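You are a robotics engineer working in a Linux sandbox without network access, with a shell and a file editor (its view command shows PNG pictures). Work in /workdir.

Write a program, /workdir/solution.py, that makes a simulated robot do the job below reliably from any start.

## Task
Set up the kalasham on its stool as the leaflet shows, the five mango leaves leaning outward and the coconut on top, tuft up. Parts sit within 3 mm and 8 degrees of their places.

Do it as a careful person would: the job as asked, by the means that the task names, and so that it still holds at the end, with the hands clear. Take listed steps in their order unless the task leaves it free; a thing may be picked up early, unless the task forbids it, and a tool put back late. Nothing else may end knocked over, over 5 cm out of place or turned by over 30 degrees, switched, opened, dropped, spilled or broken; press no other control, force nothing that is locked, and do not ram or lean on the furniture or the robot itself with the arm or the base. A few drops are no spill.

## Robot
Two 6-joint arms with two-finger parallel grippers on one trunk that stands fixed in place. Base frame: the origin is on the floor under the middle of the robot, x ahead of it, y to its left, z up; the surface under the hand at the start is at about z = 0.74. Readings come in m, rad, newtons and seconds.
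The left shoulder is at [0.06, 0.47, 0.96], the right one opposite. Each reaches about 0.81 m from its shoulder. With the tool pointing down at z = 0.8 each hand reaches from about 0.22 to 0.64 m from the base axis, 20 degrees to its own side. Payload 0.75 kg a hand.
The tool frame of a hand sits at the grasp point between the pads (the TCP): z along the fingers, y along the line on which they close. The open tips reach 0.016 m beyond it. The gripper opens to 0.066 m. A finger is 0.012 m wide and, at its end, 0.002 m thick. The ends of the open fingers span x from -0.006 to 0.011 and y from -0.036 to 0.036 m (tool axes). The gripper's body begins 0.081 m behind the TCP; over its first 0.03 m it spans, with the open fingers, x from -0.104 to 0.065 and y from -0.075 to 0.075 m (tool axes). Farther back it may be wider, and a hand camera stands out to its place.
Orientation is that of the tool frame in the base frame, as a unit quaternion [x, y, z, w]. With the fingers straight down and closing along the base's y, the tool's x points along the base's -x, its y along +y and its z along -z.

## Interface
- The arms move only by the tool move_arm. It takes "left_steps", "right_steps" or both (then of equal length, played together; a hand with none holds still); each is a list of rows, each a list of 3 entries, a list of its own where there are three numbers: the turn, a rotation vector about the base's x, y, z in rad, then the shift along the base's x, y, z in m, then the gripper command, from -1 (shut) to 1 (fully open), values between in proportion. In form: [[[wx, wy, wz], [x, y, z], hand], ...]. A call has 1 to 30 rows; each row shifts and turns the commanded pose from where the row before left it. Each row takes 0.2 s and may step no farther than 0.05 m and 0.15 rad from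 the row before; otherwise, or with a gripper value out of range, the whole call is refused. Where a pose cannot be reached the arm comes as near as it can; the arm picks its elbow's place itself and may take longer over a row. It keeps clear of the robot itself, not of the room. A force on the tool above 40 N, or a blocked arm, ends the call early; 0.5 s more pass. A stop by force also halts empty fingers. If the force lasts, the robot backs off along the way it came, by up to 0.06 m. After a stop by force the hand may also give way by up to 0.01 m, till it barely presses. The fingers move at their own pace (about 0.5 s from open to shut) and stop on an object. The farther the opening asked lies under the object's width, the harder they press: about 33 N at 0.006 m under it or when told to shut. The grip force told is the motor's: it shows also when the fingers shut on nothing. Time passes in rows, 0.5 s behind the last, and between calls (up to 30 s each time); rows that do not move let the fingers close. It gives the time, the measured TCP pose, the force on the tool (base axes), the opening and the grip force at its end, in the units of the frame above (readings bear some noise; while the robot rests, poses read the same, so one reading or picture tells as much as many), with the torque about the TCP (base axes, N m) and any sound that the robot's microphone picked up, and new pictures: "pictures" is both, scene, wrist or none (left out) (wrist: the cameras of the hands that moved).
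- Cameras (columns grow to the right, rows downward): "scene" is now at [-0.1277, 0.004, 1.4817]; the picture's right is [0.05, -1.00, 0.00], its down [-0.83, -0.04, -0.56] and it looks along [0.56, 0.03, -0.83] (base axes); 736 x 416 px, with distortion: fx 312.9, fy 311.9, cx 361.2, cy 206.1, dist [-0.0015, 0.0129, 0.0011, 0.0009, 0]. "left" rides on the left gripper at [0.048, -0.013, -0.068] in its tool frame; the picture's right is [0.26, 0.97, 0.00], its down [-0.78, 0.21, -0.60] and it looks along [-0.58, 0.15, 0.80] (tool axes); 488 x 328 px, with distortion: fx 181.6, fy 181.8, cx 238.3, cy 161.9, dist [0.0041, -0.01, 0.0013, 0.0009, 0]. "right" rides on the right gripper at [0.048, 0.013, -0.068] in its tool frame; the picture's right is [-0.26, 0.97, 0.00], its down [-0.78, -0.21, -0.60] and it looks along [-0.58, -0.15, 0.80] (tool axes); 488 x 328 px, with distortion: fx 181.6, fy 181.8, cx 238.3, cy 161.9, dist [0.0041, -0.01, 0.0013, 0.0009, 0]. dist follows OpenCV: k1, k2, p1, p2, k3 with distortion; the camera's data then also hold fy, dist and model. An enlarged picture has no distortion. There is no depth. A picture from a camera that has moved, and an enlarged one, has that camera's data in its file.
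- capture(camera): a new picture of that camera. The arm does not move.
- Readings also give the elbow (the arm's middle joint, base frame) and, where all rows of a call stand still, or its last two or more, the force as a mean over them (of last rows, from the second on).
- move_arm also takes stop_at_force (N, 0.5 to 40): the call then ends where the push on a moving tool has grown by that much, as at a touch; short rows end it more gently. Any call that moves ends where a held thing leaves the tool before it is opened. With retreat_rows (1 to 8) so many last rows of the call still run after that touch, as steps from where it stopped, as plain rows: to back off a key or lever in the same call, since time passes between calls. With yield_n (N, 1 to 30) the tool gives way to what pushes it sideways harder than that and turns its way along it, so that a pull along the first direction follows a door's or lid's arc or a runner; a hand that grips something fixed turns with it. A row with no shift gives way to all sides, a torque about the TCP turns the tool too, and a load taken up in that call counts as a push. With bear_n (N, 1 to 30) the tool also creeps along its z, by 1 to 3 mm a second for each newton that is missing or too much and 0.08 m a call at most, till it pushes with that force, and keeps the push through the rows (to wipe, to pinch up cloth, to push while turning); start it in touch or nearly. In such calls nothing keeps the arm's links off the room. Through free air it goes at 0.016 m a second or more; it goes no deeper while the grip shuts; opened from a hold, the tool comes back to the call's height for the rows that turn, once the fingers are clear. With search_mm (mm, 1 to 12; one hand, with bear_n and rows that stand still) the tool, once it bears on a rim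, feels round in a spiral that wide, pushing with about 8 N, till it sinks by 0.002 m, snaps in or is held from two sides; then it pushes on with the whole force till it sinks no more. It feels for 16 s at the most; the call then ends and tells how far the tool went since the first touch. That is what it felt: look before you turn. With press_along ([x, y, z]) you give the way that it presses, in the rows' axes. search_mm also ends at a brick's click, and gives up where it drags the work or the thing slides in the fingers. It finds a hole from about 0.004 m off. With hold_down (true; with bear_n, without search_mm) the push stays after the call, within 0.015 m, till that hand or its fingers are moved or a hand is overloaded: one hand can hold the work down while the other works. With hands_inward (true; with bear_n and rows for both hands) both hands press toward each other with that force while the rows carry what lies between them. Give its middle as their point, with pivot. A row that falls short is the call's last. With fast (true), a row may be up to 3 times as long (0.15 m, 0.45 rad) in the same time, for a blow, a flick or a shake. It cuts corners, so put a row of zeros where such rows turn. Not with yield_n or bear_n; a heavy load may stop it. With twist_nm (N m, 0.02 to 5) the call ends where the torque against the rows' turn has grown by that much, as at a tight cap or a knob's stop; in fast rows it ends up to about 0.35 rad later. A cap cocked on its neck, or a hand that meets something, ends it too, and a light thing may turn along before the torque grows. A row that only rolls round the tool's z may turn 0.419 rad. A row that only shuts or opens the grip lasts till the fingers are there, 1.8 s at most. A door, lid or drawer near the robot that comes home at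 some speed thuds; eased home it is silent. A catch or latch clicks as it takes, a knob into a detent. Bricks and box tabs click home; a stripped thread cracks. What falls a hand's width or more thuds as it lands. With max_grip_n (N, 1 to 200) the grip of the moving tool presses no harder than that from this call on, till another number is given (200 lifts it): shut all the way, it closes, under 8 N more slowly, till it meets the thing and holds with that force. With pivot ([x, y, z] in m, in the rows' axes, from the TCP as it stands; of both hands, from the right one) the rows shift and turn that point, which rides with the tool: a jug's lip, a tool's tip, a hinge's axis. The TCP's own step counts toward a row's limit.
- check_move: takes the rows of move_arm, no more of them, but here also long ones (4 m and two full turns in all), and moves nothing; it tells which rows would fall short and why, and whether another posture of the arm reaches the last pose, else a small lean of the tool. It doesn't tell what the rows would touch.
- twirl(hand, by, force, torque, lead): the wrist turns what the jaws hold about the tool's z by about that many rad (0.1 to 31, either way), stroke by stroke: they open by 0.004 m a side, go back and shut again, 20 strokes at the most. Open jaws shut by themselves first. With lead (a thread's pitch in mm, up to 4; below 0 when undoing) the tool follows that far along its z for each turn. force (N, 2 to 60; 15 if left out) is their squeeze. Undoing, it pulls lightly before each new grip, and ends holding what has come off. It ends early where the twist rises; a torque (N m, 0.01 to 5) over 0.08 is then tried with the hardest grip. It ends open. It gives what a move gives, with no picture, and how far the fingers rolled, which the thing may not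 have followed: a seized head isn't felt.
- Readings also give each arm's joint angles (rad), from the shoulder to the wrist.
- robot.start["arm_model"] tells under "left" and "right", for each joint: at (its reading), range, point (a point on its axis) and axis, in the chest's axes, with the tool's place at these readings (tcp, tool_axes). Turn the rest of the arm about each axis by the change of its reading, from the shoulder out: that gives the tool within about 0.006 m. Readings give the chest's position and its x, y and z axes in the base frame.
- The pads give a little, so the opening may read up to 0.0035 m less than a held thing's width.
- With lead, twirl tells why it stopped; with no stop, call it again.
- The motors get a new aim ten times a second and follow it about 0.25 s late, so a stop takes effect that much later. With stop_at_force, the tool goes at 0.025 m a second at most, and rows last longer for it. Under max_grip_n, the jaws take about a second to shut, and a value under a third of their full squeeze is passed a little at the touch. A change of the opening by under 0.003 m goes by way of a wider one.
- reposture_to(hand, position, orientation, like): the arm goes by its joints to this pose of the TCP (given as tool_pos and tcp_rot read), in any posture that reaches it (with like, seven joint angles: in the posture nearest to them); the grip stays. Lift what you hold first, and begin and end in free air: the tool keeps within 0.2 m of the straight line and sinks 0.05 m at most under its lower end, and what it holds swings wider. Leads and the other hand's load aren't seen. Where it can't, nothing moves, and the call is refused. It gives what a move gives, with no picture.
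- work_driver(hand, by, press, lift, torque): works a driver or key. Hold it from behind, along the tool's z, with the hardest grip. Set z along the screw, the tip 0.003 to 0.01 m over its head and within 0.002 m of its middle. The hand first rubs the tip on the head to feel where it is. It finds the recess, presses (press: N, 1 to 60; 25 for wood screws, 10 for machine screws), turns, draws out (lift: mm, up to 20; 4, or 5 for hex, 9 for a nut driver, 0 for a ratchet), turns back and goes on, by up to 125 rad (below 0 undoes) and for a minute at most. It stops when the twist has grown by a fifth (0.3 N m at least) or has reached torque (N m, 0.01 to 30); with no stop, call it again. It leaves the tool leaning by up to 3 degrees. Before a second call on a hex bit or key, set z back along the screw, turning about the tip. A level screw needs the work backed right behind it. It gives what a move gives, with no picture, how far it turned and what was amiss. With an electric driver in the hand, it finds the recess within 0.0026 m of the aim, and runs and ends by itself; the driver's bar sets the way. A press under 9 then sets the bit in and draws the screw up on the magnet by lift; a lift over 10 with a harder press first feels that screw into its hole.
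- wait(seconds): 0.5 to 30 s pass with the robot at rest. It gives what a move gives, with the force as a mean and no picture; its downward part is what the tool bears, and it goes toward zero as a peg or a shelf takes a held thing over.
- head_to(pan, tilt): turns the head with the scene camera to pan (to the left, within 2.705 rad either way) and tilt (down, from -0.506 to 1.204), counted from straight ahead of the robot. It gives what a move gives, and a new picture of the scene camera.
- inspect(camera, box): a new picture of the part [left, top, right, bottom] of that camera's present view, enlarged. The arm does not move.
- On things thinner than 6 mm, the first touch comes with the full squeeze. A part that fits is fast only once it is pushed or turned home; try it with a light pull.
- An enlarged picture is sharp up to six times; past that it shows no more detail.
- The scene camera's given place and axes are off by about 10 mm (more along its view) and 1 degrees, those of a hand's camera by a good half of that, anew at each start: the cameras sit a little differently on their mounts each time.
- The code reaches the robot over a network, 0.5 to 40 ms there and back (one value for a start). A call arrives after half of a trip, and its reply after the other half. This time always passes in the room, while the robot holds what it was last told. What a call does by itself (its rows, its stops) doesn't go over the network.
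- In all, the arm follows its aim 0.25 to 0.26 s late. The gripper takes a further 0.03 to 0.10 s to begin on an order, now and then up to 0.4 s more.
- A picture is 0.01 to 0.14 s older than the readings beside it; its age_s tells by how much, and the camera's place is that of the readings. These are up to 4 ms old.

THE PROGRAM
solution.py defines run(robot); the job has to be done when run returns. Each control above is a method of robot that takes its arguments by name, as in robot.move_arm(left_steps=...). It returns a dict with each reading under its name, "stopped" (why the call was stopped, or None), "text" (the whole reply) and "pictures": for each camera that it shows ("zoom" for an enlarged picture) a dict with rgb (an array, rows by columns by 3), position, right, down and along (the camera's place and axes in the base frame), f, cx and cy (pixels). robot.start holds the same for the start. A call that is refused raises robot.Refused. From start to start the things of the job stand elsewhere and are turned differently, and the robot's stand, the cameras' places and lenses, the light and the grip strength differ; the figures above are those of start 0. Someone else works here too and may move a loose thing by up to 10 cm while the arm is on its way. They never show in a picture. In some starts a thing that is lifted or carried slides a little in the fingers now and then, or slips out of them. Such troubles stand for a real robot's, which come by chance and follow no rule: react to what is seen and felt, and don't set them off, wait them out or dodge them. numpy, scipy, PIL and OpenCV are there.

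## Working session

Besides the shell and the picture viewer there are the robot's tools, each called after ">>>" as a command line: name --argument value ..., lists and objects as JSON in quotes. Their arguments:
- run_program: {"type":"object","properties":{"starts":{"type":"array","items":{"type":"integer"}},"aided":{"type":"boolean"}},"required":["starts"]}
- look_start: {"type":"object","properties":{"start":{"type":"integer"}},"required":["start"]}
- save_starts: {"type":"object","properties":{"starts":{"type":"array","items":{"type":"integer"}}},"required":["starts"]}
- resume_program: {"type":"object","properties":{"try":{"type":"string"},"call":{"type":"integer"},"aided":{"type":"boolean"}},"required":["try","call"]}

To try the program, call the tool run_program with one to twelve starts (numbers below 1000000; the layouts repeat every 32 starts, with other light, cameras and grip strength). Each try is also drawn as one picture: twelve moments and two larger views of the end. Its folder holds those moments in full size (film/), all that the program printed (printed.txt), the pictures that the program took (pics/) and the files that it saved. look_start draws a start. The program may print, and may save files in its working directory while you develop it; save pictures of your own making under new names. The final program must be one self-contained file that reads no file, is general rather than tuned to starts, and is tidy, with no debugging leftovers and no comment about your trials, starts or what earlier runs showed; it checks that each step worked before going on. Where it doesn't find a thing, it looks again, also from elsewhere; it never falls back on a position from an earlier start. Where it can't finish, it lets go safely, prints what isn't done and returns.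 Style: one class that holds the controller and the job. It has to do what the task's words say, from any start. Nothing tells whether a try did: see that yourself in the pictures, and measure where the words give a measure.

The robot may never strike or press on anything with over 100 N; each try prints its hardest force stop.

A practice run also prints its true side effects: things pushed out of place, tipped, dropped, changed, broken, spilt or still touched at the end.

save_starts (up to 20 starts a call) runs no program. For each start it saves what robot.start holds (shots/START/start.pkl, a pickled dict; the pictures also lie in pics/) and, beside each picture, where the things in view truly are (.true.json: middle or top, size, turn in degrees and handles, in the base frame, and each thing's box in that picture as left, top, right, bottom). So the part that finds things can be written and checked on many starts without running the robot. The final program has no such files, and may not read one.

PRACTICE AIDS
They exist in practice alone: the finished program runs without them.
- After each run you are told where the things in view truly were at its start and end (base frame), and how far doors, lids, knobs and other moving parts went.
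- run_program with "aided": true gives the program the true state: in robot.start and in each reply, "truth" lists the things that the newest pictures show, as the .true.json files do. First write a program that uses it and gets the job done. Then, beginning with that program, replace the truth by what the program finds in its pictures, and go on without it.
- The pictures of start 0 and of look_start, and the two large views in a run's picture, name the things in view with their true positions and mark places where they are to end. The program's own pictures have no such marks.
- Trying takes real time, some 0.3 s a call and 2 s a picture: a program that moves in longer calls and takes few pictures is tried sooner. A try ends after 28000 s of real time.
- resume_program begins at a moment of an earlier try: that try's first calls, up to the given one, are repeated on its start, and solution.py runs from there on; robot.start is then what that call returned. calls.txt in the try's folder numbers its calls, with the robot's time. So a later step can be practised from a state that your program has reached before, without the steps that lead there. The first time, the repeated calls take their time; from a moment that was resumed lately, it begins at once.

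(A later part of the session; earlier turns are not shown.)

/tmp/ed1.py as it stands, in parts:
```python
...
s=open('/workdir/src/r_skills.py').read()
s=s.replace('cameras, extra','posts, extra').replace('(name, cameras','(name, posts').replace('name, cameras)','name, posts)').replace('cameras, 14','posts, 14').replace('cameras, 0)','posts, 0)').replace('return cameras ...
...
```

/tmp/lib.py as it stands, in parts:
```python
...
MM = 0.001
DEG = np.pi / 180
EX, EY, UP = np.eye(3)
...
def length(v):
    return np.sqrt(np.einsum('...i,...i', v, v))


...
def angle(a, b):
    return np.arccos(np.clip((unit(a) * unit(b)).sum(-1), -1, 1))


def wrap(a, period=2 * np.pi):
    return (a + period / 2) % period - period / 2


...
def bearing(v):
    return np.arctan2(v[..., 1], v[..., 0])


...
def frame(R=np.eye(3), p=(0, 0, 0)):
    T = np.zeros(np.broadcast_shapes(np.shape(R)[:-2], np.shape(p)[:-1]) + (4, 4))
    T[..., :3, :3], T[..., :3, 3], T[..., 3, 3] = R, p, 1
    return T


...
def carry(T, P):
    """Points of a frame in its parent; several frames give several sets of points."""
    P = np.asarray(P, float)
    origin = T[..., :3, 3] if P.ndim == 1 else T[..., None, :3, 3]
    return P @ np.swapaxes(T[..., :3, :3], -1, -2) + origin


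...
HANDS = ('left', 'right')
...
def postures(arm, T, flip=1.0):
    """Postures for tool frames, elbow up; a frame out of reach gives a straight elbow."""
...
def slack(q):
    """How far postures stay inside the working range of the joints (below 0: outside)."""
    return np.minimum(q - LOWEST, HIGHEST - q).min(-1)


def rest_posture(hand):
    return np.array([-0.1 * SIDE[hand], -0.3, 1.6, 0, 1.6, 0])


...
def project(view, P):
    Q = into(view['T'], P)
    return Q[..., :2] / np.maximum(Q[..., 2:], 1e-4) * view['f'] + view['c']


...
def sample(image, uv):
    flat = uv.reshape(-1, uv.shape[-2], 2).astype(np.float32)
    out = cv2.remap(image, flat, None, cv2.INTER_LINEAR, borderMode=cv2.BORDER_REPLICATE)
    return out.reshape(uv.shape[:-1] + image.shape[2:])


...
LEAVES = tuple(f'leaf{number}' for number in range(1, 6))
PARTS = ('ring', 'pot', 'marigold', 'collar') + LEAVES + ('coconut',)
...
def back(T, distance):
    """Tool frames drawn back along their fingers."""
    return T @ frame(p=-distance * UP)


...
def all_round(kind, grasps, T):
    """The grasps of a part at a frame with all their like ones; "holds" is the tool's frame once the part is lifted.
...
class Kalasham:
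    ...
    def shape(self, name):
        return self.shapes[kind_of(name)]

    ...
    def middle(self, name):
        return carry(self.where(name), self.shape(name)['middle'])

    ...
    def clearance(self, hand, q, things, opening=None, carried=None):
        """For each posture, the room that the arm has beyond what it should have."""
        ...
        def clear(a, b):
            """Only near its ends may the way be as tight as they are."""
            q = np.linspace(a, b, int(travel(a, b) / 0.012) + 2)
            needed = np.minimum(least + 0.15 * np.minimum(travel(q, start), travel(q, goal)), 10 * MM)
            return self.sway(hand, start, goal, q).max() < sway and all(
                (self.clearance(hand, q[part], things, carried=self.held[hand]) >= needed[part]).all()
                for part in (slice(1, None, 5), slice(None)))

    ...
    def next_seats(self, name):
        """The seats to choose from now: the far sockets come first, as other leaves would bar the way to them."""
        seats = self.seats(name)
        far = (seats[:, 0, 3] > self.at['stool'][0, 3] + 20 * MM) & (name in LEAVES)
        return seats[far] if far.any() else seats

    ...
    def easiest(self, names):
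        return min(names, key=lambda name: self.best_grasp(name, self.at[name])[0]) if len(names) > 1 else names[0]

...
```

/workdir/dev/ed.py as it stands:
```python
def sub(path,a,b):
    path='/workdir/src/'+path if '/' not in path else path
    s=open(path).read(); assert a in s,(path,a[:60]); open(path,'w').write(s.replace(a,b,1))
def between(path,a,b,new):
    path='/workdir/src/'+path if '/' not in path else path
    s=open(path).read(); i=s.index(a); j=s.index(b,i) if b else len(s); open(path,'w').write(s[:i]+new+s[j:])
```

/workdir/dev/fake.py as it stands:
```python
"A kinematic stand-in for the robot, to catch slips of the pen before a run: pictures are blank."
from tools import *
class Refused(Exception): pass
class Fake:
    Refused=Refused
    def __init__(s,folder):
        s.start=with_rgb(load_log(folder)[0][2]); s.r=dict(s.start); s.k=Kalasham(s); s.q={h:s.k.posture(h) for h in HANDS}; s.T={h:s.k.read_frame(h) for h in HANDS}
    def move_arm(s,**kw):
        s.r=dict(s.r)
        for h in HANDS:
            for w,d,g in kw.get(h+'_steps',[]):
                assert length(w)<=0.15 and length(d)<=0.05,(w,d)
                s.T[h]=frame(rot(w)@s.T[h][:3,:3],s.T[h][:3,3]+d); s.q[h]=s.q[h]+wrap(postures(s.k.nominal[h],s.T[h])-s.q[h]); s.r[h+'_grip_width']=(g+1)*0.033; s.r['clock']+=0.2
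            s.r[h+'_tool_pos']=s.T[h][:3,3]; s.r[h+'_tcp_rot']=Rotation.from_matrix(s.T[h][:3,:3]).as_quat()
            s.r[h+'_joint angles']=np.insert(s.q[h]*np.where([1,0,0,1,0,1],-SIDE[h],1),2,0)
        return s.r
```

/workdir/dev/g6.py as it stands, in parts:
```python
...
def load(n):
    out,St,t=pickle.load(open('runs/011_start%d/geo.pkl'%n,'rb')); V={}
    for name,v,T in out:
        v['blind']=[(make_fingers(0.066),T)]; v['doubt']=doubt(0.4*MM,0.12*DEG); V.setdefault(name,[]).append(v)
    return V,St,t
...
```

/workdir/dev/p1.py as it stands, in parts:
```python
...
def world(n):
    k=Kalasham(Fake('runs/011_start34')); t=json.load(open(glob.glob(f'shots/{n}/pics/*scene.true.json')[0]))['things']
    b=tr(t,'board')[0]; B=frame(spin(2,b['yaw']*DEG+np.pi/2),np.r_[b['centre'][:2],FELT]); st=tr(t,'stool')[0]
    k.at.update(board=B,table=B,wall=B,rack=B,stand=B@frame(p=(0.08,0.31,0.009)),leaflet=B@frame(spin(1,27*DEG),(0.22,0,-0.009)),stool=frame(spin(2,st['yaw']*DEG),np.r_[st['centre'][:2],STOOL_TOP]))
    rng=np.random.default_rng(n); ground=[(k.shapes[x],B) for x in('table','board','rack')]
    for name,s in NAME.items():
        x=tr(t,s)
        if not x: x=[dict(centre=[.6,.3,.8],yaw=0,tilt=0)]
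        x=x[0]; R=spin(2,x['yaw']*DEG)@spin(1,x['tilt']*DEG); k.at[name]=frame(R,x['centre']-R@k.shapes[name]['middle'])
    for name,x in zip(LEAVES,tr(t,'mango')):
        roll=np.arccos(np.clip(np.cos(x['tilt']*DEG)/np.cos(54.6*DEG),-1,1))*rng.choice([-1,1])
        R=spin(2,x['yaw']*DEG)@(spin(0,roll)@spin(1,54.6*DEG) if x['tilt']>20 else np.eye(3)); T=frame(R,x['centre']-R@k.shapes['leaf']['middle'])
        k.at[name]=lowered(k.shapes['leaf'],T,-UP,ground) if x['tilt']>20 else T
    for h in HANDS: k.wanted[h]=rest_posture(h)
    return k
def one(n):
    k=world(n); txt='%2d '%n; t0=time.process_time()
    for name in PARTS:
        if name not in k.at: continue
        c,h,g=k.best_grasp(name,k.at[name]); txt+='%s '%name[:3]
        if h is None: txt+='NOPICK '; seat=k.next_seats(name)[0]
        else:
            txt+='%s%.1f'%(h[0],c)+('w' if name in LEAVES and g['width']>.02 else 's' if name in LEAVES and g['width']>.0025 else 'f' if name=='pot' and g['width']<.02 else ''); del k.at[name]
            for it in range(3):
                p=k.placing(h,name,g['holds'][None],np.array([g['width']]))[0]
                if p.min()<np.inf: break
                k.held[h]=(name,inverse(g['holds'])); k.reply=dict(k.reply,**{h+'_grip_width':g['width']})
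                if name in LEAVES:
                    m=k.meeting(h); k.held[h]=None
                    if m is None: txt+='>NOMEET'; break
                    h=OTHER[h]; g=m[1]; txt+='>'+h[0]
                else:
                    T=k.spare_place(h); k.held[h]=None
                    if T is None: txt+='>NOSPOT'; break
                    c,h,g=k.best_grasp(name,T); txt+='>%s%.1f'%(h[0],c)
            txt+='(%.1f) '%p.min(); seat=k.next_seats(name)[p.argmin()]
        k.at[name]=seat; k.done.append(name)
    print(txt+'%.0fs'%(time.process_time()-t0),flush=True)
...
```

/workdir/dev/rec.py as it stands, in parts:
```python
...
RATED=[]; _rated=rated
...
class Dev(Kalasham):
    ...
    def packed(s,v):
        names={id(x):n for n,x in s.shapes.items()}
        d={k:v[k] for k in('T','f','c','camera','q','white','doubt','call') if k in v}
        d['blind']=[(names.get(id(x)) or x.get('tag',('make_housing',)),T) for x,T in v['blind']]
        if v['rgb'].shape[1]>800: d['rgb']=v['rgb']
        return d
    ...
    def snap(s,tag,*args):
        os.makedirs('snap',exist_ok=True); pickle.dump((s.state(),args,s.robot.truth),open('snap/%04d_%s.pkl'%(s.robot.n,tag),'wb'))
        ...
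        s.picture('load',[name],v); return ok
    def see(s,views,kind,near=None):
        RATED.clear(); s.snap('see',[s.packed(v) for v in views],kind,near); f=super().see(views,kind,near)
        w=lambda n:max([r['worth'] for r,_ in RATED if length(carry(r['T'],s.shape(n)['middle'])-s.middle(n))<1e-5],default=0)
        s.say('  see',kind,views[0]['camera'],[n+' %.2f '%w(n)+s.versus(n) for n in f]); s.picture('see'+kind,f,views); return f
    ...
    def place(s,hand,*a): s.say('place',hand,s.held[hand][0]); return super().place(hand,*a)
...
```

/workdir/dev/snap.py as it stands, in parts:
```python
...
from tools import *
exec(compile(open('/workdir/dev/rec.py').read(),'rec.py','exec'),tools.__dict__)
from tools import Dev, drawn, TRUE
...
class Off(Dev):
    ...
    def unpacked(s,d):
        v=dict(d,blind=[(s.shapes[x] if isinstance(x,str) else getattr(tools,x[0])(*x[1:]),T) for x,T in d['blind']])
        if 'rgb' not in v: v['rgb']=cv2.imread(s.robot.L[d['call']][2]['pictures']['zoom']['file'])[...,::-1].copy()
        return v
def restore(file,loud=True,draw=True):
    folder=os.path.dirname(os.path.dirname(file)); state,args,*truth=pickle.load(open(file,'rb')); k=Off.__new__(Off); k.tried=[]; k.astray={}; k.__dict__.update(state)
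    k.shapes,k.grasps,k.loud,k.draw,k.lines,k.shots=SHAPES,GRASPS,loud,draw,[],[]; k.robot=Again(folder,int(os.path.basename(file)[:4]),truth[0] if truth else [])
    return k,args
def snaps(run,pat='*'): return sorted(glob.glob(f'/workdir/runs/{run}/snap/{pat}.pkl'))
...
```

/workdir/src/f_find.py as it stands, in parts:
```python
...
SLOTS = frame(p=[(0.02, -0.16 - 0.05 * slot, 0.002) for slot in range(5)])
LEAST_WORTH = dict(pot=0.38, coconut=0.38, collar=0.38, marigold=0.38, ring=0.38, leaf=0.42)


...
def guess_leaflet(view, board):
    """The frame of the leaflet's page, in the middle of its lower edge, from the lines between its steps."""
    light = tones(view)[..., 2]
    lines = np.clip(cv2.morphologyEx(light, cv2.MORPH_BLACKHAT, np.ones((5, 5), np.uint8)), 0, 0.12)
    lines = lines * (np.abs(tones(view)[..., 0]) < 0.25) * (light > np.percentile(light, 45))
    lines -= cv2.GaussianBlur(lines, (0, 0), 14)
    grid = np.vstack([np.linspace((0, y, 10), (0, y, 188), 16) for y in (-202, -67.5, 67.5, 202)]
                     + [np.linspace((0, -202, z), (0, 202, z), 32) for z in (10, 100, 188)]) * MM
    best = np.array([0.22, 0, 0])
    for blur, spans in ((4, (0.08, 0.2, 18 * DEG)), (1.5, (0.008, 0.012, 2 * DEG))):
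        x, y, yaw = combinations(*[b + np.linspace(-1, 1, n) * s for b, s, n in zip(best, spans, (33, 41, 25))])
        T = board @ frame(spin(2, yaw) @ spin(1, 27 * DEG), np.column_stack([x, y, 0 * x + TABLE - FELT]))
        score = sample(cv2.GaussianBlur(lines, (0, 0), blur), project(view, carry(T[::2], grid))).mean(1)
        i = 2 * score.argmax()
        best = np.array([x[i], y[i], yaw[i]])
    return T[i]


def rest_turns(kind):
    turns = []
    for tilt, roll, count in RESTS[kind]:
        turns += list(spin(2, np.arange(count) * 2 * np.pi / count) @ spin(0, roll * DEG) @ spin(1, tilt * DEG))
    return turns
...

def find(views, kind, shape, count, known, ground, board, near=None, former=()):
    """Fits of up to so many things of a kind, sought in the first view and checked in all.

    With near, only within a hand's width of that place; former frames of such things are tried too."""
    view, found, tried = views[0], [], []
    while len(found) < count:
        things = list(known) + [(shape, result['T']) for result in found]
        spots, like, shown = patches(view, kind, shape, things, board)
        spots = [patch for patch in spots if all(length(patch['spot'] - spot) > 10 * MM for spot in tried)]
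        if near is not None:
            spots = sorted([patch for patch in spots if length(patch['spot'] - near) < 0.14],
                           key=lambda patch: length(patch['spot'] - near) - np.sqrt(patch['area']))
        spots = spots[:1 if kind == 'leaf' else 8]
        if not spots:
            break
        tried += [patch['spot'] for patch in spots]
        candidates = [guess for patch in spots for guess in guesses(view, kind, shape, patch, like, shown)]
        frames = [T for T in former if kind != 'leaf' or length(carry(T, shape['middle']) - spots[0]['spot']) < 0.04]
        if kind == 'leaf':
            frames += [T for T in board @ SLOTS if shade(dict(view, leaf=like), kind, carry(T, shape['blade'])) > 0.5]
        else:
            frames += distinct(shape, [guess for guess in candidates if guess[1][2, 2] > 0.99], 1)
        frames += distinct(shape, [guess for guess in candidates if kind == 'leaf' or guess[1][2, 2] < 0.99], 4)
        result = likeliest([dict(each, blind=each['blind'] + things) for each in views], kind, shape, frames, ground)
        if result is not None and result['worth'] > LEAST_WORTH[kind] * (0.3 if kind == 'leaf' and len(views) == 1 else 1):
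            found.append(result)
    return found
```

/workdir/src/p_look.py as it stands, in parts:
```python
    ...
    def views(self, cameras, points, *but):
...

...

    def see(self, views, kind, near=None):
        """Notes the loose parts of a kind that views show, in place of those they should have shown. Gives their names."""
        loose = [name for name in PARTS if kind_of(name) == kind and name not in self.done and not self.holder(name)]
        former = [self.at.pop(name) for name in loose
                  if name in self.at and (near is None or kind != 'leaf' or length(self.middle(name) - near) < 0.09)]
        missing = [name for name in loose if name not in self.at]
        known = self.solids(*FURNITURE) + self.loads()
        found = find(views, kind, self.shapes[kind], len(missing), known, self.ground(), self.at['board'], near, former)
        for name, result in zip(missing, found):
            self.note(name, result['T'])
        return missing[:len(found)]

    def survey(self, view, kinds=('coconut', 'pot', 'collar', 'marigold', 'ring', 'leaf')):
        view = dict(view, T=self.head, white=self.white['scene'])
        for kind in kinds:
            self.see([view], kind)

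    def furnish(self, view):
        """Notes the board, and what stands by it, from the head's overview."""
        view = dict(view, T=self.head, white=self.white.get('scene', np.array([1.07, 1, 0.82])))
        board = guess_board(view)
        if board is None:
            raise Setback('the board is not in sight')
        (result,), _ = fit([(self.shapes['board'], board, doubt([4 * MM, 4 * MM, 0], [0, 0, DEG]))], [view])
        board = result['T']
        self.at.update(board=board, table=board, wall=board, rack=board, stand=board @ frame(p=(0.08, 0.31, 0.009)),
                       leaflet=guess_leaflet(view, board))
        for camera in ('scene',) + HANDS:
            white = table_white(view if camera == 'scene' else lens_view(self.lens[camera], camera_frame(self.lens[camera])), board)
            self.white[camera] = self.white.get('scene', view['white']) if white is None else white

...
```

View /tmp/v.png

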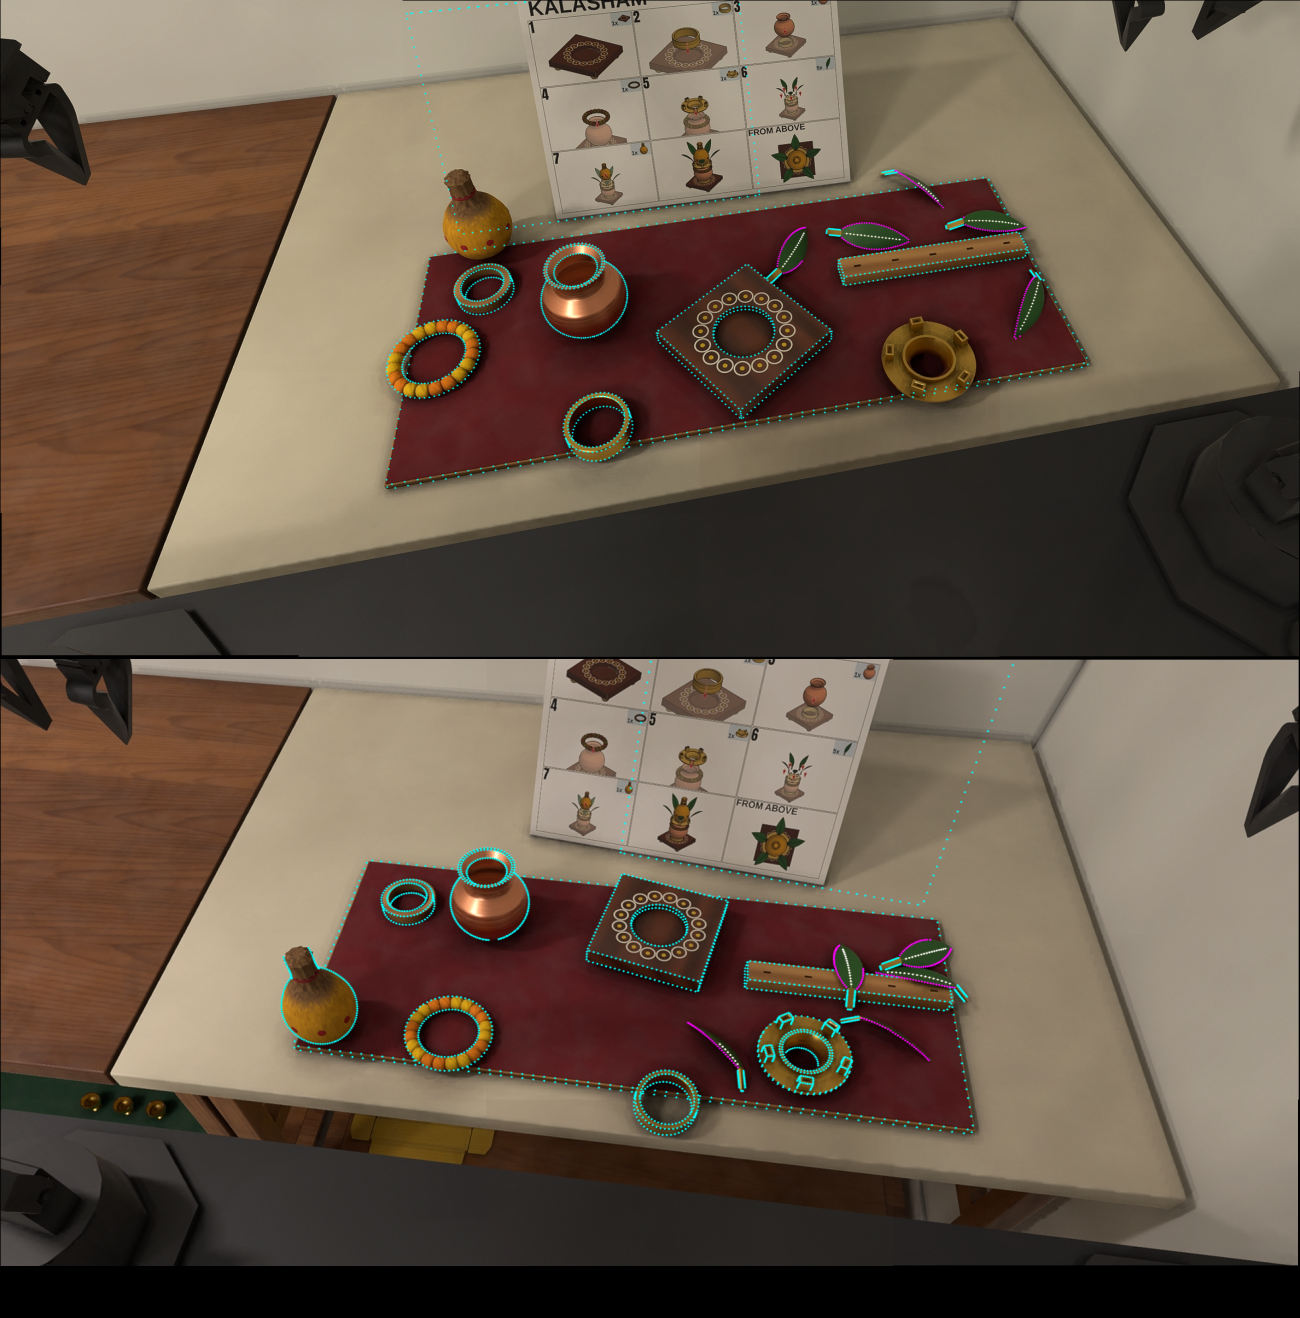

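```bash
cd /workdir; export OMP_NUM_THREADS=1 OPENBLAS_NUM_THREADS=1; cat > /tmp/ed4.py <<'E'
import sys; sys.path.insert(0,'/workdir/dev')
from ed import *
sub('f_find.py',"""        best = np.array([x[i], y[i], yaw[i]])
    return T[i]
""","""        best = np.array([x[i], y[i], yaw[i]])
    # The lines fit nearly as well a column aside; the drawings fill only the three real ones.
    drawing = cv2.GaussianBlur(np.abs(light - cv2.GaussianBlur(light, (0, 0), 6)), (0, 0), 4)
    y, z = np.meshgrid(np.linspace(-20, 20, 5), np.r_[35:75:5, 125:165:5])
    cells = np.stack([0 * y, y, z], -1).reshape(-1, 3) * MM + np.arange(-2, 3)[:, None, None] * 0.135 * EY
    filled = np.log(sample(drawing, project(view, carry(T[i], cells))) + 0.005).mean(1)
    return T[i] @ frame(p=(np.convolve(filled, np.ones(3), 'valid').argmax() - 1) * 0.135 * EY)
""")
sub('f_find.py',"LEAST_WORTH = dict(pot=0.38, coconut=0.38, collar=0.38, marigold=0.38, ring=0.38, leaf=0.42)\n","")
sub('f_find.py',"def find(views, kind, shape, count, known, ground, board, near=None, former=()):","def find(views, kind, shape, count, known, ground, board, near, former, least):")
sub('f_find.py',"> LEAST_WORTH[kind] * (0.3 if kind == 'leaf' and len(views) == 1 else 1):","> least * (0.3 if kind == 'leaf' and len(views) == 1 else 1):")
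sub('p_look.py',"def see(self, views, kind, near=None):","def see(self, views, kind, near=None, least=0.4):")
sub('p_look.py',"self.at['board'], near, former)","self.at['board'], near, former, least)")
between('p_look.py',"    def survey(","    def furnish",'''    def survey(self, view, kinds=('coconut', 'pot', 'collar', 'marigold', 'ring', 'leaf')):
        """Notes the loose parts in an overview, the plain ones first, so that no look-alike takes their place."""
        view = dict(view, T=self.head, white=self.white['scene'])
        for kind in [kind for kind in kinds if kind == 'leaf' or not self.see([view], kind, least=0.62)]:
            self.see([view], kind)

''')
sub('/workdir/dev/rec.py',"def see(s,views,kind,near=None):\n        RATED.clear(); s.snap('see',[s.packed(v) for v in views],kind,near); f=super().see(views,kind,near)","def see(s,views,kind,near=None,least=0.4):\n        RATED.clear(); s.snap('see',[s.packed(v) for v in views],kind,near); f=super().see(views,kind,near,least)")
E
python3 /tmp/ed4.py; cat > /tmp/a.py <<'E'
import sys; sys.path.insert(0,'/workdir/dev')
from snap import *
def one(d):
    run=os.path.basename(d); k,(views,kind,near)=restore(snaps(run,'*see')[0],False,False); v=k.unpacked(views[0]); old=k.at['leaflet']
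    T=guess_leaflet(v,k.at['board']); s='%s:%.0f '%(run[-2:],length((T-old)[:3,3])*1000)
    if run[-2:] in('70','80'):
        k.at={n:T for n,T in k.at.items() if n not in PARTS}; k.at['leaflet']=T; k.survey(v); s+='\n'+'\n'.join(k.lines)+'\n'
        W=pickle.load(open('dev/worlds.pkl','rb')); n=int(run[-2:])%32; W[n].update({x:T for x,T in k.at.items() if x not in LEAVES}); pickle.dump(W,open('dev/worlds.pkl','wb'))
    return s
from multiprocessing import Pool
cv2.setNumThreads(1); print(''.join(Pool(2).map(one,glob.glob('runs/02[01]_*')+glob.glob('runs/019_*'))))
E
python3 /tmp/a.py | cut -c1-250
```

```text
92:0 85:0 72:0 88:0 80:135 
  see coconut scene ['coconut 0.80 err[-1  1  0] tilt 4/0']
  see pot scene ['pot 0.73 err[-1  0  1] tilt 0/0']
  see collar scene ['collar 0.72 err[-1  1  1] tilt 2/0']
  see marigold scene ['marigold 0.82 err[-1  1  0] tilt 1/0']
  see ring scene ['ring 0.71 err[0 0 0] tilt 8/10']
  see leaf scene ['leaf1 0.53 err[-13  23  20] tilt 79/60', 'leaf2 0.88 err[1 1 0] tilt 62/61', 'leaf3 0.86 err[ 1 -1 -1] tilt 58/58', 'leaf4 0.51 err[-2  1  4] tilt 71/66', 'leaf5 0.53 err[-11  15  14] tilt 57/60']
77:0 66:0 89:0 86:0 79:0 94:0 90:0 74:0 83:0 84:0 75:0 78:0 87:0 91:0 95:0 67:0 81:0 82:0 70:135 
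  see coconut scene ['coconut 0.85 err[2 0 0] tilt 2/0']
  see pot scene ['pot 0.81 err[1 0 1] tilt 0/0']
  see collar scene ['collar 0.74 err[-1  1  1] tilt 1/0']
  see marigold scene ['marigold 0.69 err[1 0 0] tilt 1/0']
  see ring scene ['ring 0.72 err[0 1 0] tilt 0/0']
  see leaf scene ['leaf1 0.86 err[-1  0  1] tilt 67/66', 'leaf2 0.77 err[-5  1  6] tilt 53/59', 'leaf3 0.86 err[-3  1  1] tilt 65/66', 'leaf4 0.84 err[-1 -1  1] tilt 66/66', 'leaf5 0.54 err[-8  0  5] tilt 65/58']
65:0 61:0 68:0 64:0 
```

```bash
cd /workdir; export OMP_NUM_THREADS=1 OPENBLAS_NUM_THREADS=1; python3 - <<'E'
p='dev/p1.py'; s=open(p).read()
s=s.replace("    for h in HANDS: k.wanted[h]=rest_posture(h)\n","""    real=pickle.load(open('/workdir/dev/worlds.pkl','rb'))[n]; guess=[k.at[x] for x in LEAVES if x in k.at]; mid=k.shapes['leaf']['middle']; k.at=dict(real)
    for x in LEAVES:
        if x not in k.at: k.at[x]=max(guess,key=lambda T:min(length(carry(T,mid)-k.middle(o)) for o in LEAVES if o in k.at))
    for h in HANDS: k.wanted[h]=rest_posture(h)
""")
s=s.replace("    for name in PARTS:\n        if name not in k.at: continue\n        c,h,g","    for name in PARTS:\n        if name in LEAVES: name=k.easiest([x for x in LEAVES if x not in k.done])\n        c,h,g").replace("txt+='%s '%name[:3]","txt+='%s '%(name[:3] if name not in LEAVES else 'L'+name[-1])")
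open(p,'w').write(s)
E
time python3 dev/p1.py 2>&1 | sort -n; cat > /tmp/a.py <<'E'
import sys; sys.path.insert(0,'/workdir/dev')
from p1 import *
for n in (1,3,4,8,10,15,21,23,25,26,27):
    k=world(n); T=k.at['coconut']; m=k.middle('coconut'); tuft=carry(T,(0,0,.115)); sh=k.arm['left']['shoulder']
    print(n,'mid',m.round(3),'dist %.3f'%length((m-sh)[:2]),'tuft dist %.3f'%length((tuft-sh)[:2]),'dir rel %4.0f'%(wrap(bearing(T[:3,2])-bearing(m-sh))/DEG))
E
python3 /tmp/a.py
```

```text
 0 rin r1.3(0.5) pot l0.5f(0.1) mar l0.7(0.1) col r1.3(0.1) L4 r1.8w(0.2) L5 r5.3>l>r>l(inf) L3 r7.9>l(0.0) L1 r12.2w>l>r(0.0) L2 NOPICK coc l0.5(0.0) 7s
 1 rin l2.3(1.1) pot l0.6f(0.1) mar l0.9(0.2) col r1.6(0.2) L5 r0.8(0.1) L1 r2.1w(0.1) L2 l2.8(0.3) L4 r6.9s>l(0.0) L3 NOPICK coc l4.8>r0.4(0.0) 11s
 2 rin l3.0(0.9) pot r0.6f(0.0) mar l1.7(0.3) col r1.6(0.3) L4 r1.8w(0.2) L3 l3.1w(0.3) L5 r1.6(0.1) L2 r7.5>l(0.1) L1 NOPICK coc l0.9(0.1) 6s
 3 rin l1.6(0.8) pot r0.5f(0.0) mar l1.1(0.3) col r0.9(0.0) L2 r1.5w(0.0) L3 r1.8w(0.1) L4 r1.8w(0.1) L5 r1.8(0.0) L1 r7.0>l(0.0) coc NOPICK 6s
 4 rin l1.5(0.7) pot l0.6f(0.0) mar l0.6(0.1) col r1.6(0.2) L5 r1.1(0.1) L2 r1.6w(0.2) L1 r3.1(0.1) L3 r7.1s>l(0.1) L4 NOPICK coc l1.7(0.0) 6s
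 5 rin r1.2(0.4) pot l0.5f(0.0) mar l0.7(0.1) col r1.3(0.1) L5 r1.0(0.1) L2 r1.7w(0.2) L4 r1.8(0.5) L1 r6.4w>l(0.0) L3 l6.6>r>l(0.3) coc l0.8(0.0) 8s
 6 rin l1.2(0.5) pot l0.5f(0.0) mar l0.6(0.1) col r0.9(0.0) L4 r1.3(0.1) L5 r2.6w(0.0) L1 r1.8(0.0) L2 r6.5s>l(0.1) L3 NOPICK coc l0.5(0.1) 7s
 7 rin l1.1(0.5) pot l0.5f(0.0) mar l0.6(0.0) col r1.3(0.1) L3 r1.5w(0.1) L1 r5.4>l>r>l(inf) L2 r1.5(0.2) L4 r1.7(0.2) L5 r6.2>l(0.2) coc l0.5(0.0) 8s
 8 rin r1.9(0.4) pot l0.6f(0.1) mar l1.1(0.2) col r1.1(0.1) L2 r2.1(0.0) L1 r1.8w(0.1) L3 r0.5(0.1) L4 r2.1w(0.3) L5 r6.4>l>r>l(inf) coc l2.9(0.7) 8s
 9 rin r1.2(0.4) pot l0.7f(0.1) mar l1.0(0.2) col r1.2(0.1) L3 r1.2(0.1) L1 r1.6w(0.2) L5 r1.5(0.1) L2 r1.6(0.1) L4 r6.2>l(0.0) coc l0.7(0.1) 8s
10 rin l1.8(0.6) pot l0.5f(0.0) mar l0.8(0.1) col r1.3(0.2) L3 r1.9(0.3) L5 r2.3w(0.1) L1 r2.6(0.2) L2 r3.2(0.3) L4 NOPICK coc NOPICK 6s
11 rin r1.4(0.6) pot l0.9f(0.2) mar l1.3(0.2) col r1.4(0.1) L5 r1.3(0.1) L3 r2.1w(0.2) L4 r2.7(0.3) L1 r6.6w>l(0.0) L2 NOPICK coc l0.9(0.3) 7s
12 rin r1.4(0.6) pot l0.5f(0.0) mar l0.7(0.1) col r1.5(0.1) L3 r1.1(0.1) L1 r2.4w(0.1) L4 r0.6(0.0) L5 r2.2(0.5) L2 r2.7(0.5) coc l0.6(0.0) 9s
13 rin l1.2(0.5) pot l0.6f(0.0) mar l0.9(0.3) col r1.3(0.2) L4 r1.2(0.2) L5 r5.6>l(0.0) L1 r2.4(0.3) L3 r6.7s>l(0.1) L2 r6.7>l(0.0) coc l0.7(0.0) 8s
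14 rin r1.5(0.7) pot r0.6f(0.0) mar l0.7(0.1) col l1.0(0.1) L1 r1.4(0.1) L5 r4.5s(1.0) L3 r1.1(0.1) L2 r3.6(0.3) L4 NOPICK coc l0.4(0.1) 7s
15 rin l1.6(0.5) pot l0.6f(0.0) mar l0.7(0.1) col r1.4(0.1) L3 r1.6w(0.2) L1 r4.9s(0.7) L2 r1.5(0.0) L4 l3.1(0.3) L5 r7.5s>l>r(0.2) coc l1.3(0.0) 8s
16 rin r1.8(0.6) pot l0.7f(0.1) mar l1.0(0.2) col r1.7(0.2) L5 r1.2(0.1) L4 l1.9(0.2) L3 r5.9w>l(0.1) L2 r6.5w>l(0.1) L1 r6.9s>l>r(0.0) coc l0.9(0.1) 8s
17 rin r1.1(0.4) pot l0.5f(0.1) mar l1.1(0.4) col r1.3(0.1) L1 r2.1(0.1) L3 r3.1w(0.7) L4 r1.5(0.0) L2 r6.0>l(0.0) L5 r6.2>l>r>l(inf) coc l0.5(0.1) 8s
18 rin r1.4(0.6) pot l1.0f(0.2) mar l1.3(0.2) col r1.5(0.2) L1 r1.6(0.2) L3 r1.7w(0.1) L5 r1.1(0.0) L4 r2.9(0.3) L2 r6.5w>l(0.0) coc l1.1(0.4) 7s
19 rin l1.2(0.4) pot l0.5f(0.0) mar l0.9(0.1) col r0.9(0.1) L5 r1.7w(0.2) L1 r2.5w(0.4) L3 r1.1(0.0) L4 r6.4s>l(0.0) L2 r3.7(0.7) coc l0.6(0.0) 7s
20 rin l1.6(0.8) pot l0.5f(0.0) mar l0.7(0.1) col r1.8(0.3) L3 r1.2(0.1) L2 r6.3w>l(0.1) L4 r2.6(0.1) L1 NOPICK L5 NOPICK coc l0.3(0.0) 6s
21 rin l0.8(0.2) pot l0.5f(0.0) mar l0.6(0.1) col r0.9(0.1) L3 r1.2(0.1) L5 r1.6w(0.2) L2 r6.8>l(0.1) L4 l6.1>r(0.0) L1 NOPICK coc l0.7(0.1) 7s
22 rin r2.2(0.4) pot l0.6f(0.0) mar l0.7(0.1) col r0.9(0.0) L3 r1.7w(0.0) L4 r5.1>l>r(0.1) L2 r1.3(0.0) L5 r6.2>l(0.0) L1 NOPICK coc l0.5(0.0) 9s
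23 rin r1.0(0.3) pot l0.6f(0.0) mar l0.9(0.3) col r1.0(0.1) L4 r1.2(0.1) L1 r1.7w(0.3) L2 r1.0(0.0) L3 r6.9>l(0.0) L5 NOPICK coc l5.1>r0.5(0.0) 12s
24 rin r3.3(0.5) pot l0.5f(0.0) mar l0.7(0.1) col r1.2(0.1) L3 r1.6w(0.1) L4 r2.2(0.1) L5 r2.4(0.1) L2 r3.6(0.2) L1 r9.0s>l(0.2) coc l0.6(0.0) 6s
25 rin l0.8(0.2) pot l0.5f(0.0) mar l0.7(0.0) col r1.0(0.1) L2 r1.9w(0.1) L1 r2.6w(0.5) L3 r0.7(0.1) L5 r2.3w(0.1) L4 l6.0>r(0.0) coc NOPICK 8s
26 rin r1.2(0.4) pot l0.7f(0.1) mar l1.1(0.2) col r1.3(0.1) L3 r1.6w(0.2) L5 r5.5>l>r(0.7) L1 r1.9(0.0) L2 r5.8w>l(0.0) L4 r6.3w>l>r(0.0) coc l4.8>r0.5(0.0) 13s
27 rin l1.2(0.4) pot l0.6f(0.0) mar l0.6(0.1) col r1.2(0.1) L2 r2.0(0.1) L3 r5.6>l>r(0.2) L5 r1.5(0.1) L1 l2.4(0.2) L4 r7.7>l>r(0.0) coc NOPICK 8s
28 rin l1.7(0.5) pot l0.6f(0.0) mar l0.8(0.1) col l1.2(0.1) L3 r2.2w(0.6) L4 r5.6>l>r>l(inf) L5 r1.9(0.2) L2 r2.1(0.2) L1 r7.1>l(1.5) coc l0.7(0.0) 8s
29 rin r2.2(0.5) pot l0.6f(0.1) mar l0.8(0.2) col r1.5(0.1) L3 r1.5w(0.1) L2 r3.5(0.1) L4 r1.2(0.1) L1 r3.6(0.3) L5 r6.5>l(0.6) coc l0.7(0.1) 7s
30 rin r2.7(1.0) pot l0.8f(0.2) mar l1.0(0.3) col r1.5(0.3) L5 r1.0(0.2) L2 r5.8w>l(0.2) L1 l2.5(0.4) L4 r6.2w>l(0.0) L3 r6.8>l>r>l(inf) coc l0.8(0.1) 8s
31 rin r1.2(0.5) pot l0.5f(0.0) mar l0.7(0.1) col r1.2(0.1) L2 r5.7w>l(0.1) L4 r6.5>l>r(0.6) L3 r2.2(0.0) L1 r3.6(0.4) L5 NOPICK coc l0.5(0.0) 8s
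1 mid [0.578 0.507 0.774] dist 0.519 tuft dist 0.522 dir rel   89
3 mid [0.746 0.2   0.774] dist 0.737 tuft dist 0.781 dir rel   10
4 mid [0.553 0.505 0.774] dist 0.494 tuft dist 0.497 dir rel   89
8 mid [0.546 0.435 0.774] dist 0.487 tuft dist 0.479 dir rel  103
10 mid [0.802 0.271 0.774] dist 0.768 tuft dist 0.813 dir rel    5
15 mid [0.485 0.504 0.773] dist 0.426 tuft dist 0.435 dir rel   81
21 mid [0.591 0.504 0.775] dist 0.532 tuft dist 0.538 dir rel   84
23 mid [0.626 0.47  0.774] dist 0.566 tuft dist 0.567 dir rel   90
25 mid [0.735 0.332 0.774] dist 0.688 tuft dist 0.733 dir rel    7
26 mid [0.546 0.421 0.773] dist 0.488 tuft dist 0.474 dir rel  112
27 mid [0.737 0.277 0.773] dist 0.704 tuft dist 0.748 dir rel   12
real	3m45.350s
user	4m40.728s
sys	0m8.266s
```

```bash
cd /workdir; export OMP_NUM_THREADS=1 OPENBLAS_NUM_THREADS=1; cat > dev/p2.py <<'E'
"tells why leaves cannot be grasped once the pot and the collar stand"
from p1 import *
def stacked(n):
    k=world(n)
    for name in PARTS[:4]: k.at[name]=k.next_seats(name)[0]; k.done.append(name)
    return k
def why(a):
    n,name=a; k=stacked(n); T=k.at[name]; g=all_round('leaf',k.grasps['leaf'],T); tools=T@g['at']; m=k.middle(name); txt=''
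    for x in LEAVES:
        if x!=name: del k.at[x]
    for h in HANDS:
        sh=k.arm[h]['shoulder']
        if length((m-sh)[:2])>.8: continue
        q=postures(k.arm[h],np.stack([back(tools,f) for f in (0,.01,.025,.06)],1)); ok=slack(q).min(1)>0.04
        axis=carry(T,k.shapes['leaf']['spine'][-1])-T[:3,3]
        txt+='\n  %s dist %.3f dir %.0f reach %d'%(h,length((m-sh)[:2]),wrap(bearing(axis)-bearing(m-sh))/DEG,ok.sum())
        if not ok.any(): continue
        F={x:np.min([k.clearance(h,q[ok,i],[(k.shape(x),k.at[x])],g['opening'][ok]) for i in range(4)],0) for x in k.at}
        tot=np.min(list(F.values()),0)
        for i in np.argsort(-tot)[:2]: txt+=' | w%.0f lean %.0f '%(g['width'][ok][i]*1000,angle(tools[ok][i,:3,2],-UP)/DEG)+' '.join('%s %.1f'%(x,F[x][i]*1000) for x in F if F[x][i]<.001)
    return '%d %s at %s tilt %.0f roll %.0f'%(n,name,m.round(3),angle(T[:3,2],UP)/DEG,np.arcsin(T[2,1])/DEG)+txt
if __name__=='__main__':
    from multiprocessing import Pool
    cv2.setNumThreads(1); print('\n'.join(Pool(2).map(why,[(int(a.split(':')[0]),'leaf'+a.split(':')[1]) for a in sys.argv[1:]])))
E
python3 dev/p2.py 0:2 1:3 2:1 4:4 6:3 10:4 11:2 14:4 20:1 20:5 21:1 22:1 23:5 31:5
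```

```text
0 leaf2 at [ 0.584 -0.239  0.752] tilt 65 roll 42
  right dist 0.573 dir -108 reach 42 | w8 lean 42 board -1.4 rack -2.6 | w8 lean 42 board -3.2 rack -4.5
1 leaf3 at [ 0.572 -0.2    0.753] tilt 68 roll 45
  right dist 0.579 dir -107 reach 54 | w3 lean 14 rack -1.9 leaf3 0.1 | w3 lean 14 rack -3.3 leaf3 -1.0
2 leaf1 at [ 0.584 -0.247  0.75 ] tilt 65 roll 41
  right dist 0.570 dir -108 reach 41 | w8 lean 42 board -2.7 rack -3.6 | w8 lean 42 board -4.4 rack -5.5
4 leaf4 at [ 0.488 -0.117  0.751] tilt 65 roll 40
  left dist 0.727 dir 34 reach 24 | w2 lean 48 stool -5.6 pot -2.1 | w2 lean 48 stool -6.0 pot -0.8
  right dist 0.555 dir -59 reach 119 | w8 lean 41 board -0.7 | w8 lean 41 board -0.7
6 leaf3 at [ 0.521 -0.14   0.751] tilt 65 roll 41
  left dist 0.765 dir 14 reach 0
  right dist 0.567 dir -75 reach 57 | w8 lean 42 board -2.2 | w8 lean 42 board -4.0
10 leaf4 at [ 0.529 -0.112  0.751] tilt 66 roll -42
  left dist 0.748 dir -130 reach 0
  right dist 0.590 dir 141 reach 172 | w8 lean 42 board -0.9 | w8 lean 43 board -1.6 rack 0.3
11 leaf2 at [ 0.554 -0.384  0.748] tilt 55 roll -4
  right dist 0.501 dir 69 reach 452 | w8 lean 25 rack -5.3 leaf2 0.3 | w8 lean 25 rack -5.3 leaf2 0.3
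14 leaf4 at [ 0.578 -0.149  0.747] tilt 56 roll -34
  right dist 0.609 dir 123 reach 52 | w8 lean 36 board -1.2 table 0.0 | w8 lean 36 board -1.2 table 0.0
20 leaf1 at [ 0.643 -0.348  0.747] tilt 58 roll 35
  right dist 0.596 dir -133 reach 45 | w34 lean 35 board -4.1 table 0.3 | w8 lean 35 board -4.4
20 leaf5 at [ 0.536 -0.325  0.751] tilt 65 roll -39
  right dist 0.498 dir -103 reach 873 | w2 lean 24 rack -3.1 | w2 lean 24 rack -3.1
21 leaf1 at [ 0.511 -0.099  0.751] tilt 64 roll -40
  left dist 0.726 dir -166 reach 32 | w2 lean 46 stool -7.4 pot -10.2 collar -10.2 marigold -11.0 | w2 lean 46 board -0.7 stool -9.7 pot -9.3 collar -11.5 marigold -11.3
  right dist 0.584 dir 103 reach 34 | w8 lean 41 board -2.3 | w8 lean 45 board -3.3
22 leaf1 at [ 0.594 -0.2    0.75 ] tilt 65 roll 42
  right dist 0.599 dir -98 reach 32 | w8 lean 48 board -4.0 rack -1.6 leaf1 0.3 | w8 lean 48 board -4.4 rack -3.3 leaf1 -0.8
23 leaf5 at [0.606 0.024 0.753] tilt 66 roll 45
  left dist 0.705 dir -100 reach 23 | w8 lean 46 board -1.3 | w8 lean 46 board -1.3
  right dist 0.736 dir 179 reach 13 | w2 lean 71 board -13.3 table -17.6 stool -16.7 pot -12.0 collar -1.7 marigold -16.5 ring -10.0 | w2 lean 54 board -0.3 stool -16.2 pot -11.2 collar -18.1 marigold -12.8 ring -11.0
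31 leaf5 at [ 0.639 -0.081  0.748] tilt 58 roll -33
  left dist 0.799 dir -98 reach 0
  right dist 0.697 dir -176 reach 83 | w33 lean 58 board -11.9 table -2.9 | w33 lean 58 board -13.5 table -4.5
```

```bash
cd /workdir; export OMP_NUM_THREADS=1 OPENBLAS_NUM_THREADS=1; cat src/a_math.py | sed -n 1,200p | grep -n "def \|^import\|^from\|^[A-Z]" | cut -c1-140; grep -n "def swinging" -A12 src/*.py; grep -n "def fit" -A50 src/d_vision.py
```

```text
2:from collections import namedtuple
3:from contextlib import suppress
4:from functools import cache
6:import cv2
7:import numpy as np
8:from scipy.interpolate import CubicSpline, PchipInterpolator
9:from scipy.ndimage import distance_transform_edt, gaussian_filter1d, maximum_filter1d
10:from scipy.optimize import least_squares
11:from scipy.spatial import ConvexHull, cKDTree
12:from scipy.spatial.transform import Rotation
14:MM = 0.001
15:DEG = np.pi / 180
16:EX, EY, UP = np.eye(3)
21:def unit(v):
26:def length(v):
30:def limited(v, most):
34:def rot(v):
38:def spin(axis, a):
48:def rotvec(R):
52:def angle(a, b):
56:def wrap(a, period=2 * np.pi):
60:def heading(a):
64:def bearing(v):
68:def swing(a, b):
73:def axes(z, y):
80:def frame(R=np.eye(3), p=(0, 0, 0)):
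86:def inverse(T):
91:def carry(T, P):
98:def into(T, P):
102:def shifted(T, d):
106:def turned(T, w, about):
111:def combinations(*choices):
116:def gap(A, B):
src/d_vision.py:136:def swinging(tool, middle, shift, turn):
src/d_vision.py-137-    """The spread of a part that may slide between the pads and swing about the line on which they close."""
src/d_vision.py-138-    R, arm = tool[:3, :3], middle - carry(tool, FINGERTIP)
src/d_vision.py-139-    turns = R * [turn / 2, turn, turn / 2]
src/d_vision.py-140-    return np.block([[R * [shift, shift / 2, shift], np.cross(turns.T, arm).T], [np.zeros((3, 3)), turns]])
src/d_vision.py-141-
src/d_vision.py-142-
src/d_vision.py-143-# How far the head's camera and a hand's may be from where they are thought to be.
src/d_vision.py-144-VIEW_DOUBT = (doubt(0.5 * MM, 0.1 * DEG), doubt(1.5 * MM, 0.3 * DEG))
src/d_vision.py-145-SURE = 0.45
src/d_vision.py-146-
src/d_vision.py-147-
src/d_vision.py-148-def normal_motion(view, P, normal, about):
161:def fit(parts, views, search=True, seed=0):
162-    """Lays solids (shape, frame, doubt) over the edges in the views; a view's "doubt" lets its camera move.
163-
164-    Gives for each part a dict: "T", "cov" (of its middle's shift and its turn), "match" (the share of its
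165-    visible edge samples that lie on an edge), "count" and "per_view"; and the views as they were moved.
166-    """
167-    rng = np.random.default_rng(seed)
168-    views = [dict(view, tones=tones(view), blind=[thing for thing in view['blind'] if any(
169-        before(view, *part[:2], [thing]) for part in parts)]) for view in views]
170-    spreads = [part[2] for part in parts] + [view.get('doubt', doubt(0, 0)) for view in views]
171-    pivots = [carry(T, shape['middle']) for shape, T, _ in parts]
172-    pivots += [pivots[0]] * len(views)
173-    starts = [part[1] for part in parts] + [view['T'] for view in views]
174-    size = 6 * len(spreads)
175-    u = np.zeros(size)
176-
177-    def linearise(scale, least):
178-        moves = [S @ x for S, x in zip(spreads, u.reshape(-1, 6))]
179-        now = [shifted(turned(T, m[3:], c), m[:3]) for T, m, c in zip(starts, moves, pivots)]
180-        moved = [dict(view, T=T) for view, T in zip(views, now[len(parts):])]
181-        found = []
182-        for k, view in enumerate(moved, len(parts)):
183-            for i, (shape, _, _) in enumerate(parts):
184-                others = [(part[0], now[j]) for j, part in enumerate(parts) if j != i]
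185-                P, uv, normal, kind = outline(view, shape, now[i], others)
186-                coarse = np.maximum(shape.get('rough', 0) * view['f'] / into(view['T'], P)[:, 2:], 1)
187-                J = np.zeros((len(P), size))
188-                for b, sign in ((i, 1), (k, -1)):
189-                    J[:, 6 * b:6 * b + 6] = sign * normal_motion(view, P, normal, pivots[b] + moves[b][:3]) @ spreads[b]
190-                found.append((i, k - len(parts), view, uv, normal * coarse, kind, J / coarse))
191-        J = np.vstack([item[6] for item in found])
192-        if len(J) < 12:
193-            return now, moved, J, None, None
194-        span = int(np.clip(3 * scale * np.percentile(length(J), 80), least, 70))
195-        table = np.vstack([edge_strength(*item[2:6], span) for item in found if len(item[3])])
196-        return now, moved, J, table, np.vstack([np.tile(item[:2], (len(item[3]), 1)) for item in found])
197-
198-    for scale in (1.0, 0.45, 0.15) if search else ():
199-        _, _, J, table, _ = linearise(scale, 5)
200-        if table is None:
201-            break
202-        span = table.shape[1] // 2
203-        table = np.maximum(table - gaussian_filter1d(table, 5, axis=1), 0) + 0.25 * table
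204-        mean, root, rows = np.zeros(size), np.eye(size) * scale, np.arange(len(J)) * table.shape[1]
205-        for _ in range(7):
206-            tries = mean + rng.standard_normal((500, size)) @ root.T
207-            tries[0] = mean
208-            blur = np.clip(np.median(length(J @ root)) / 4, 0.5, 5)
209-            soft = gaussian_filter1d(maximum_filter1d(table, int(blur) * 2 + 1, axis=1), blur, axis=1).ravel()
210-            at = np.clip(np.rint((tries @ J.T).astype(np.float32)) + span, 0, 2 * span).astype(int)
211-            worth = soft[at + rows].mean(1) - 0.002 * ((u + tries) ** 2).sum(1)
```

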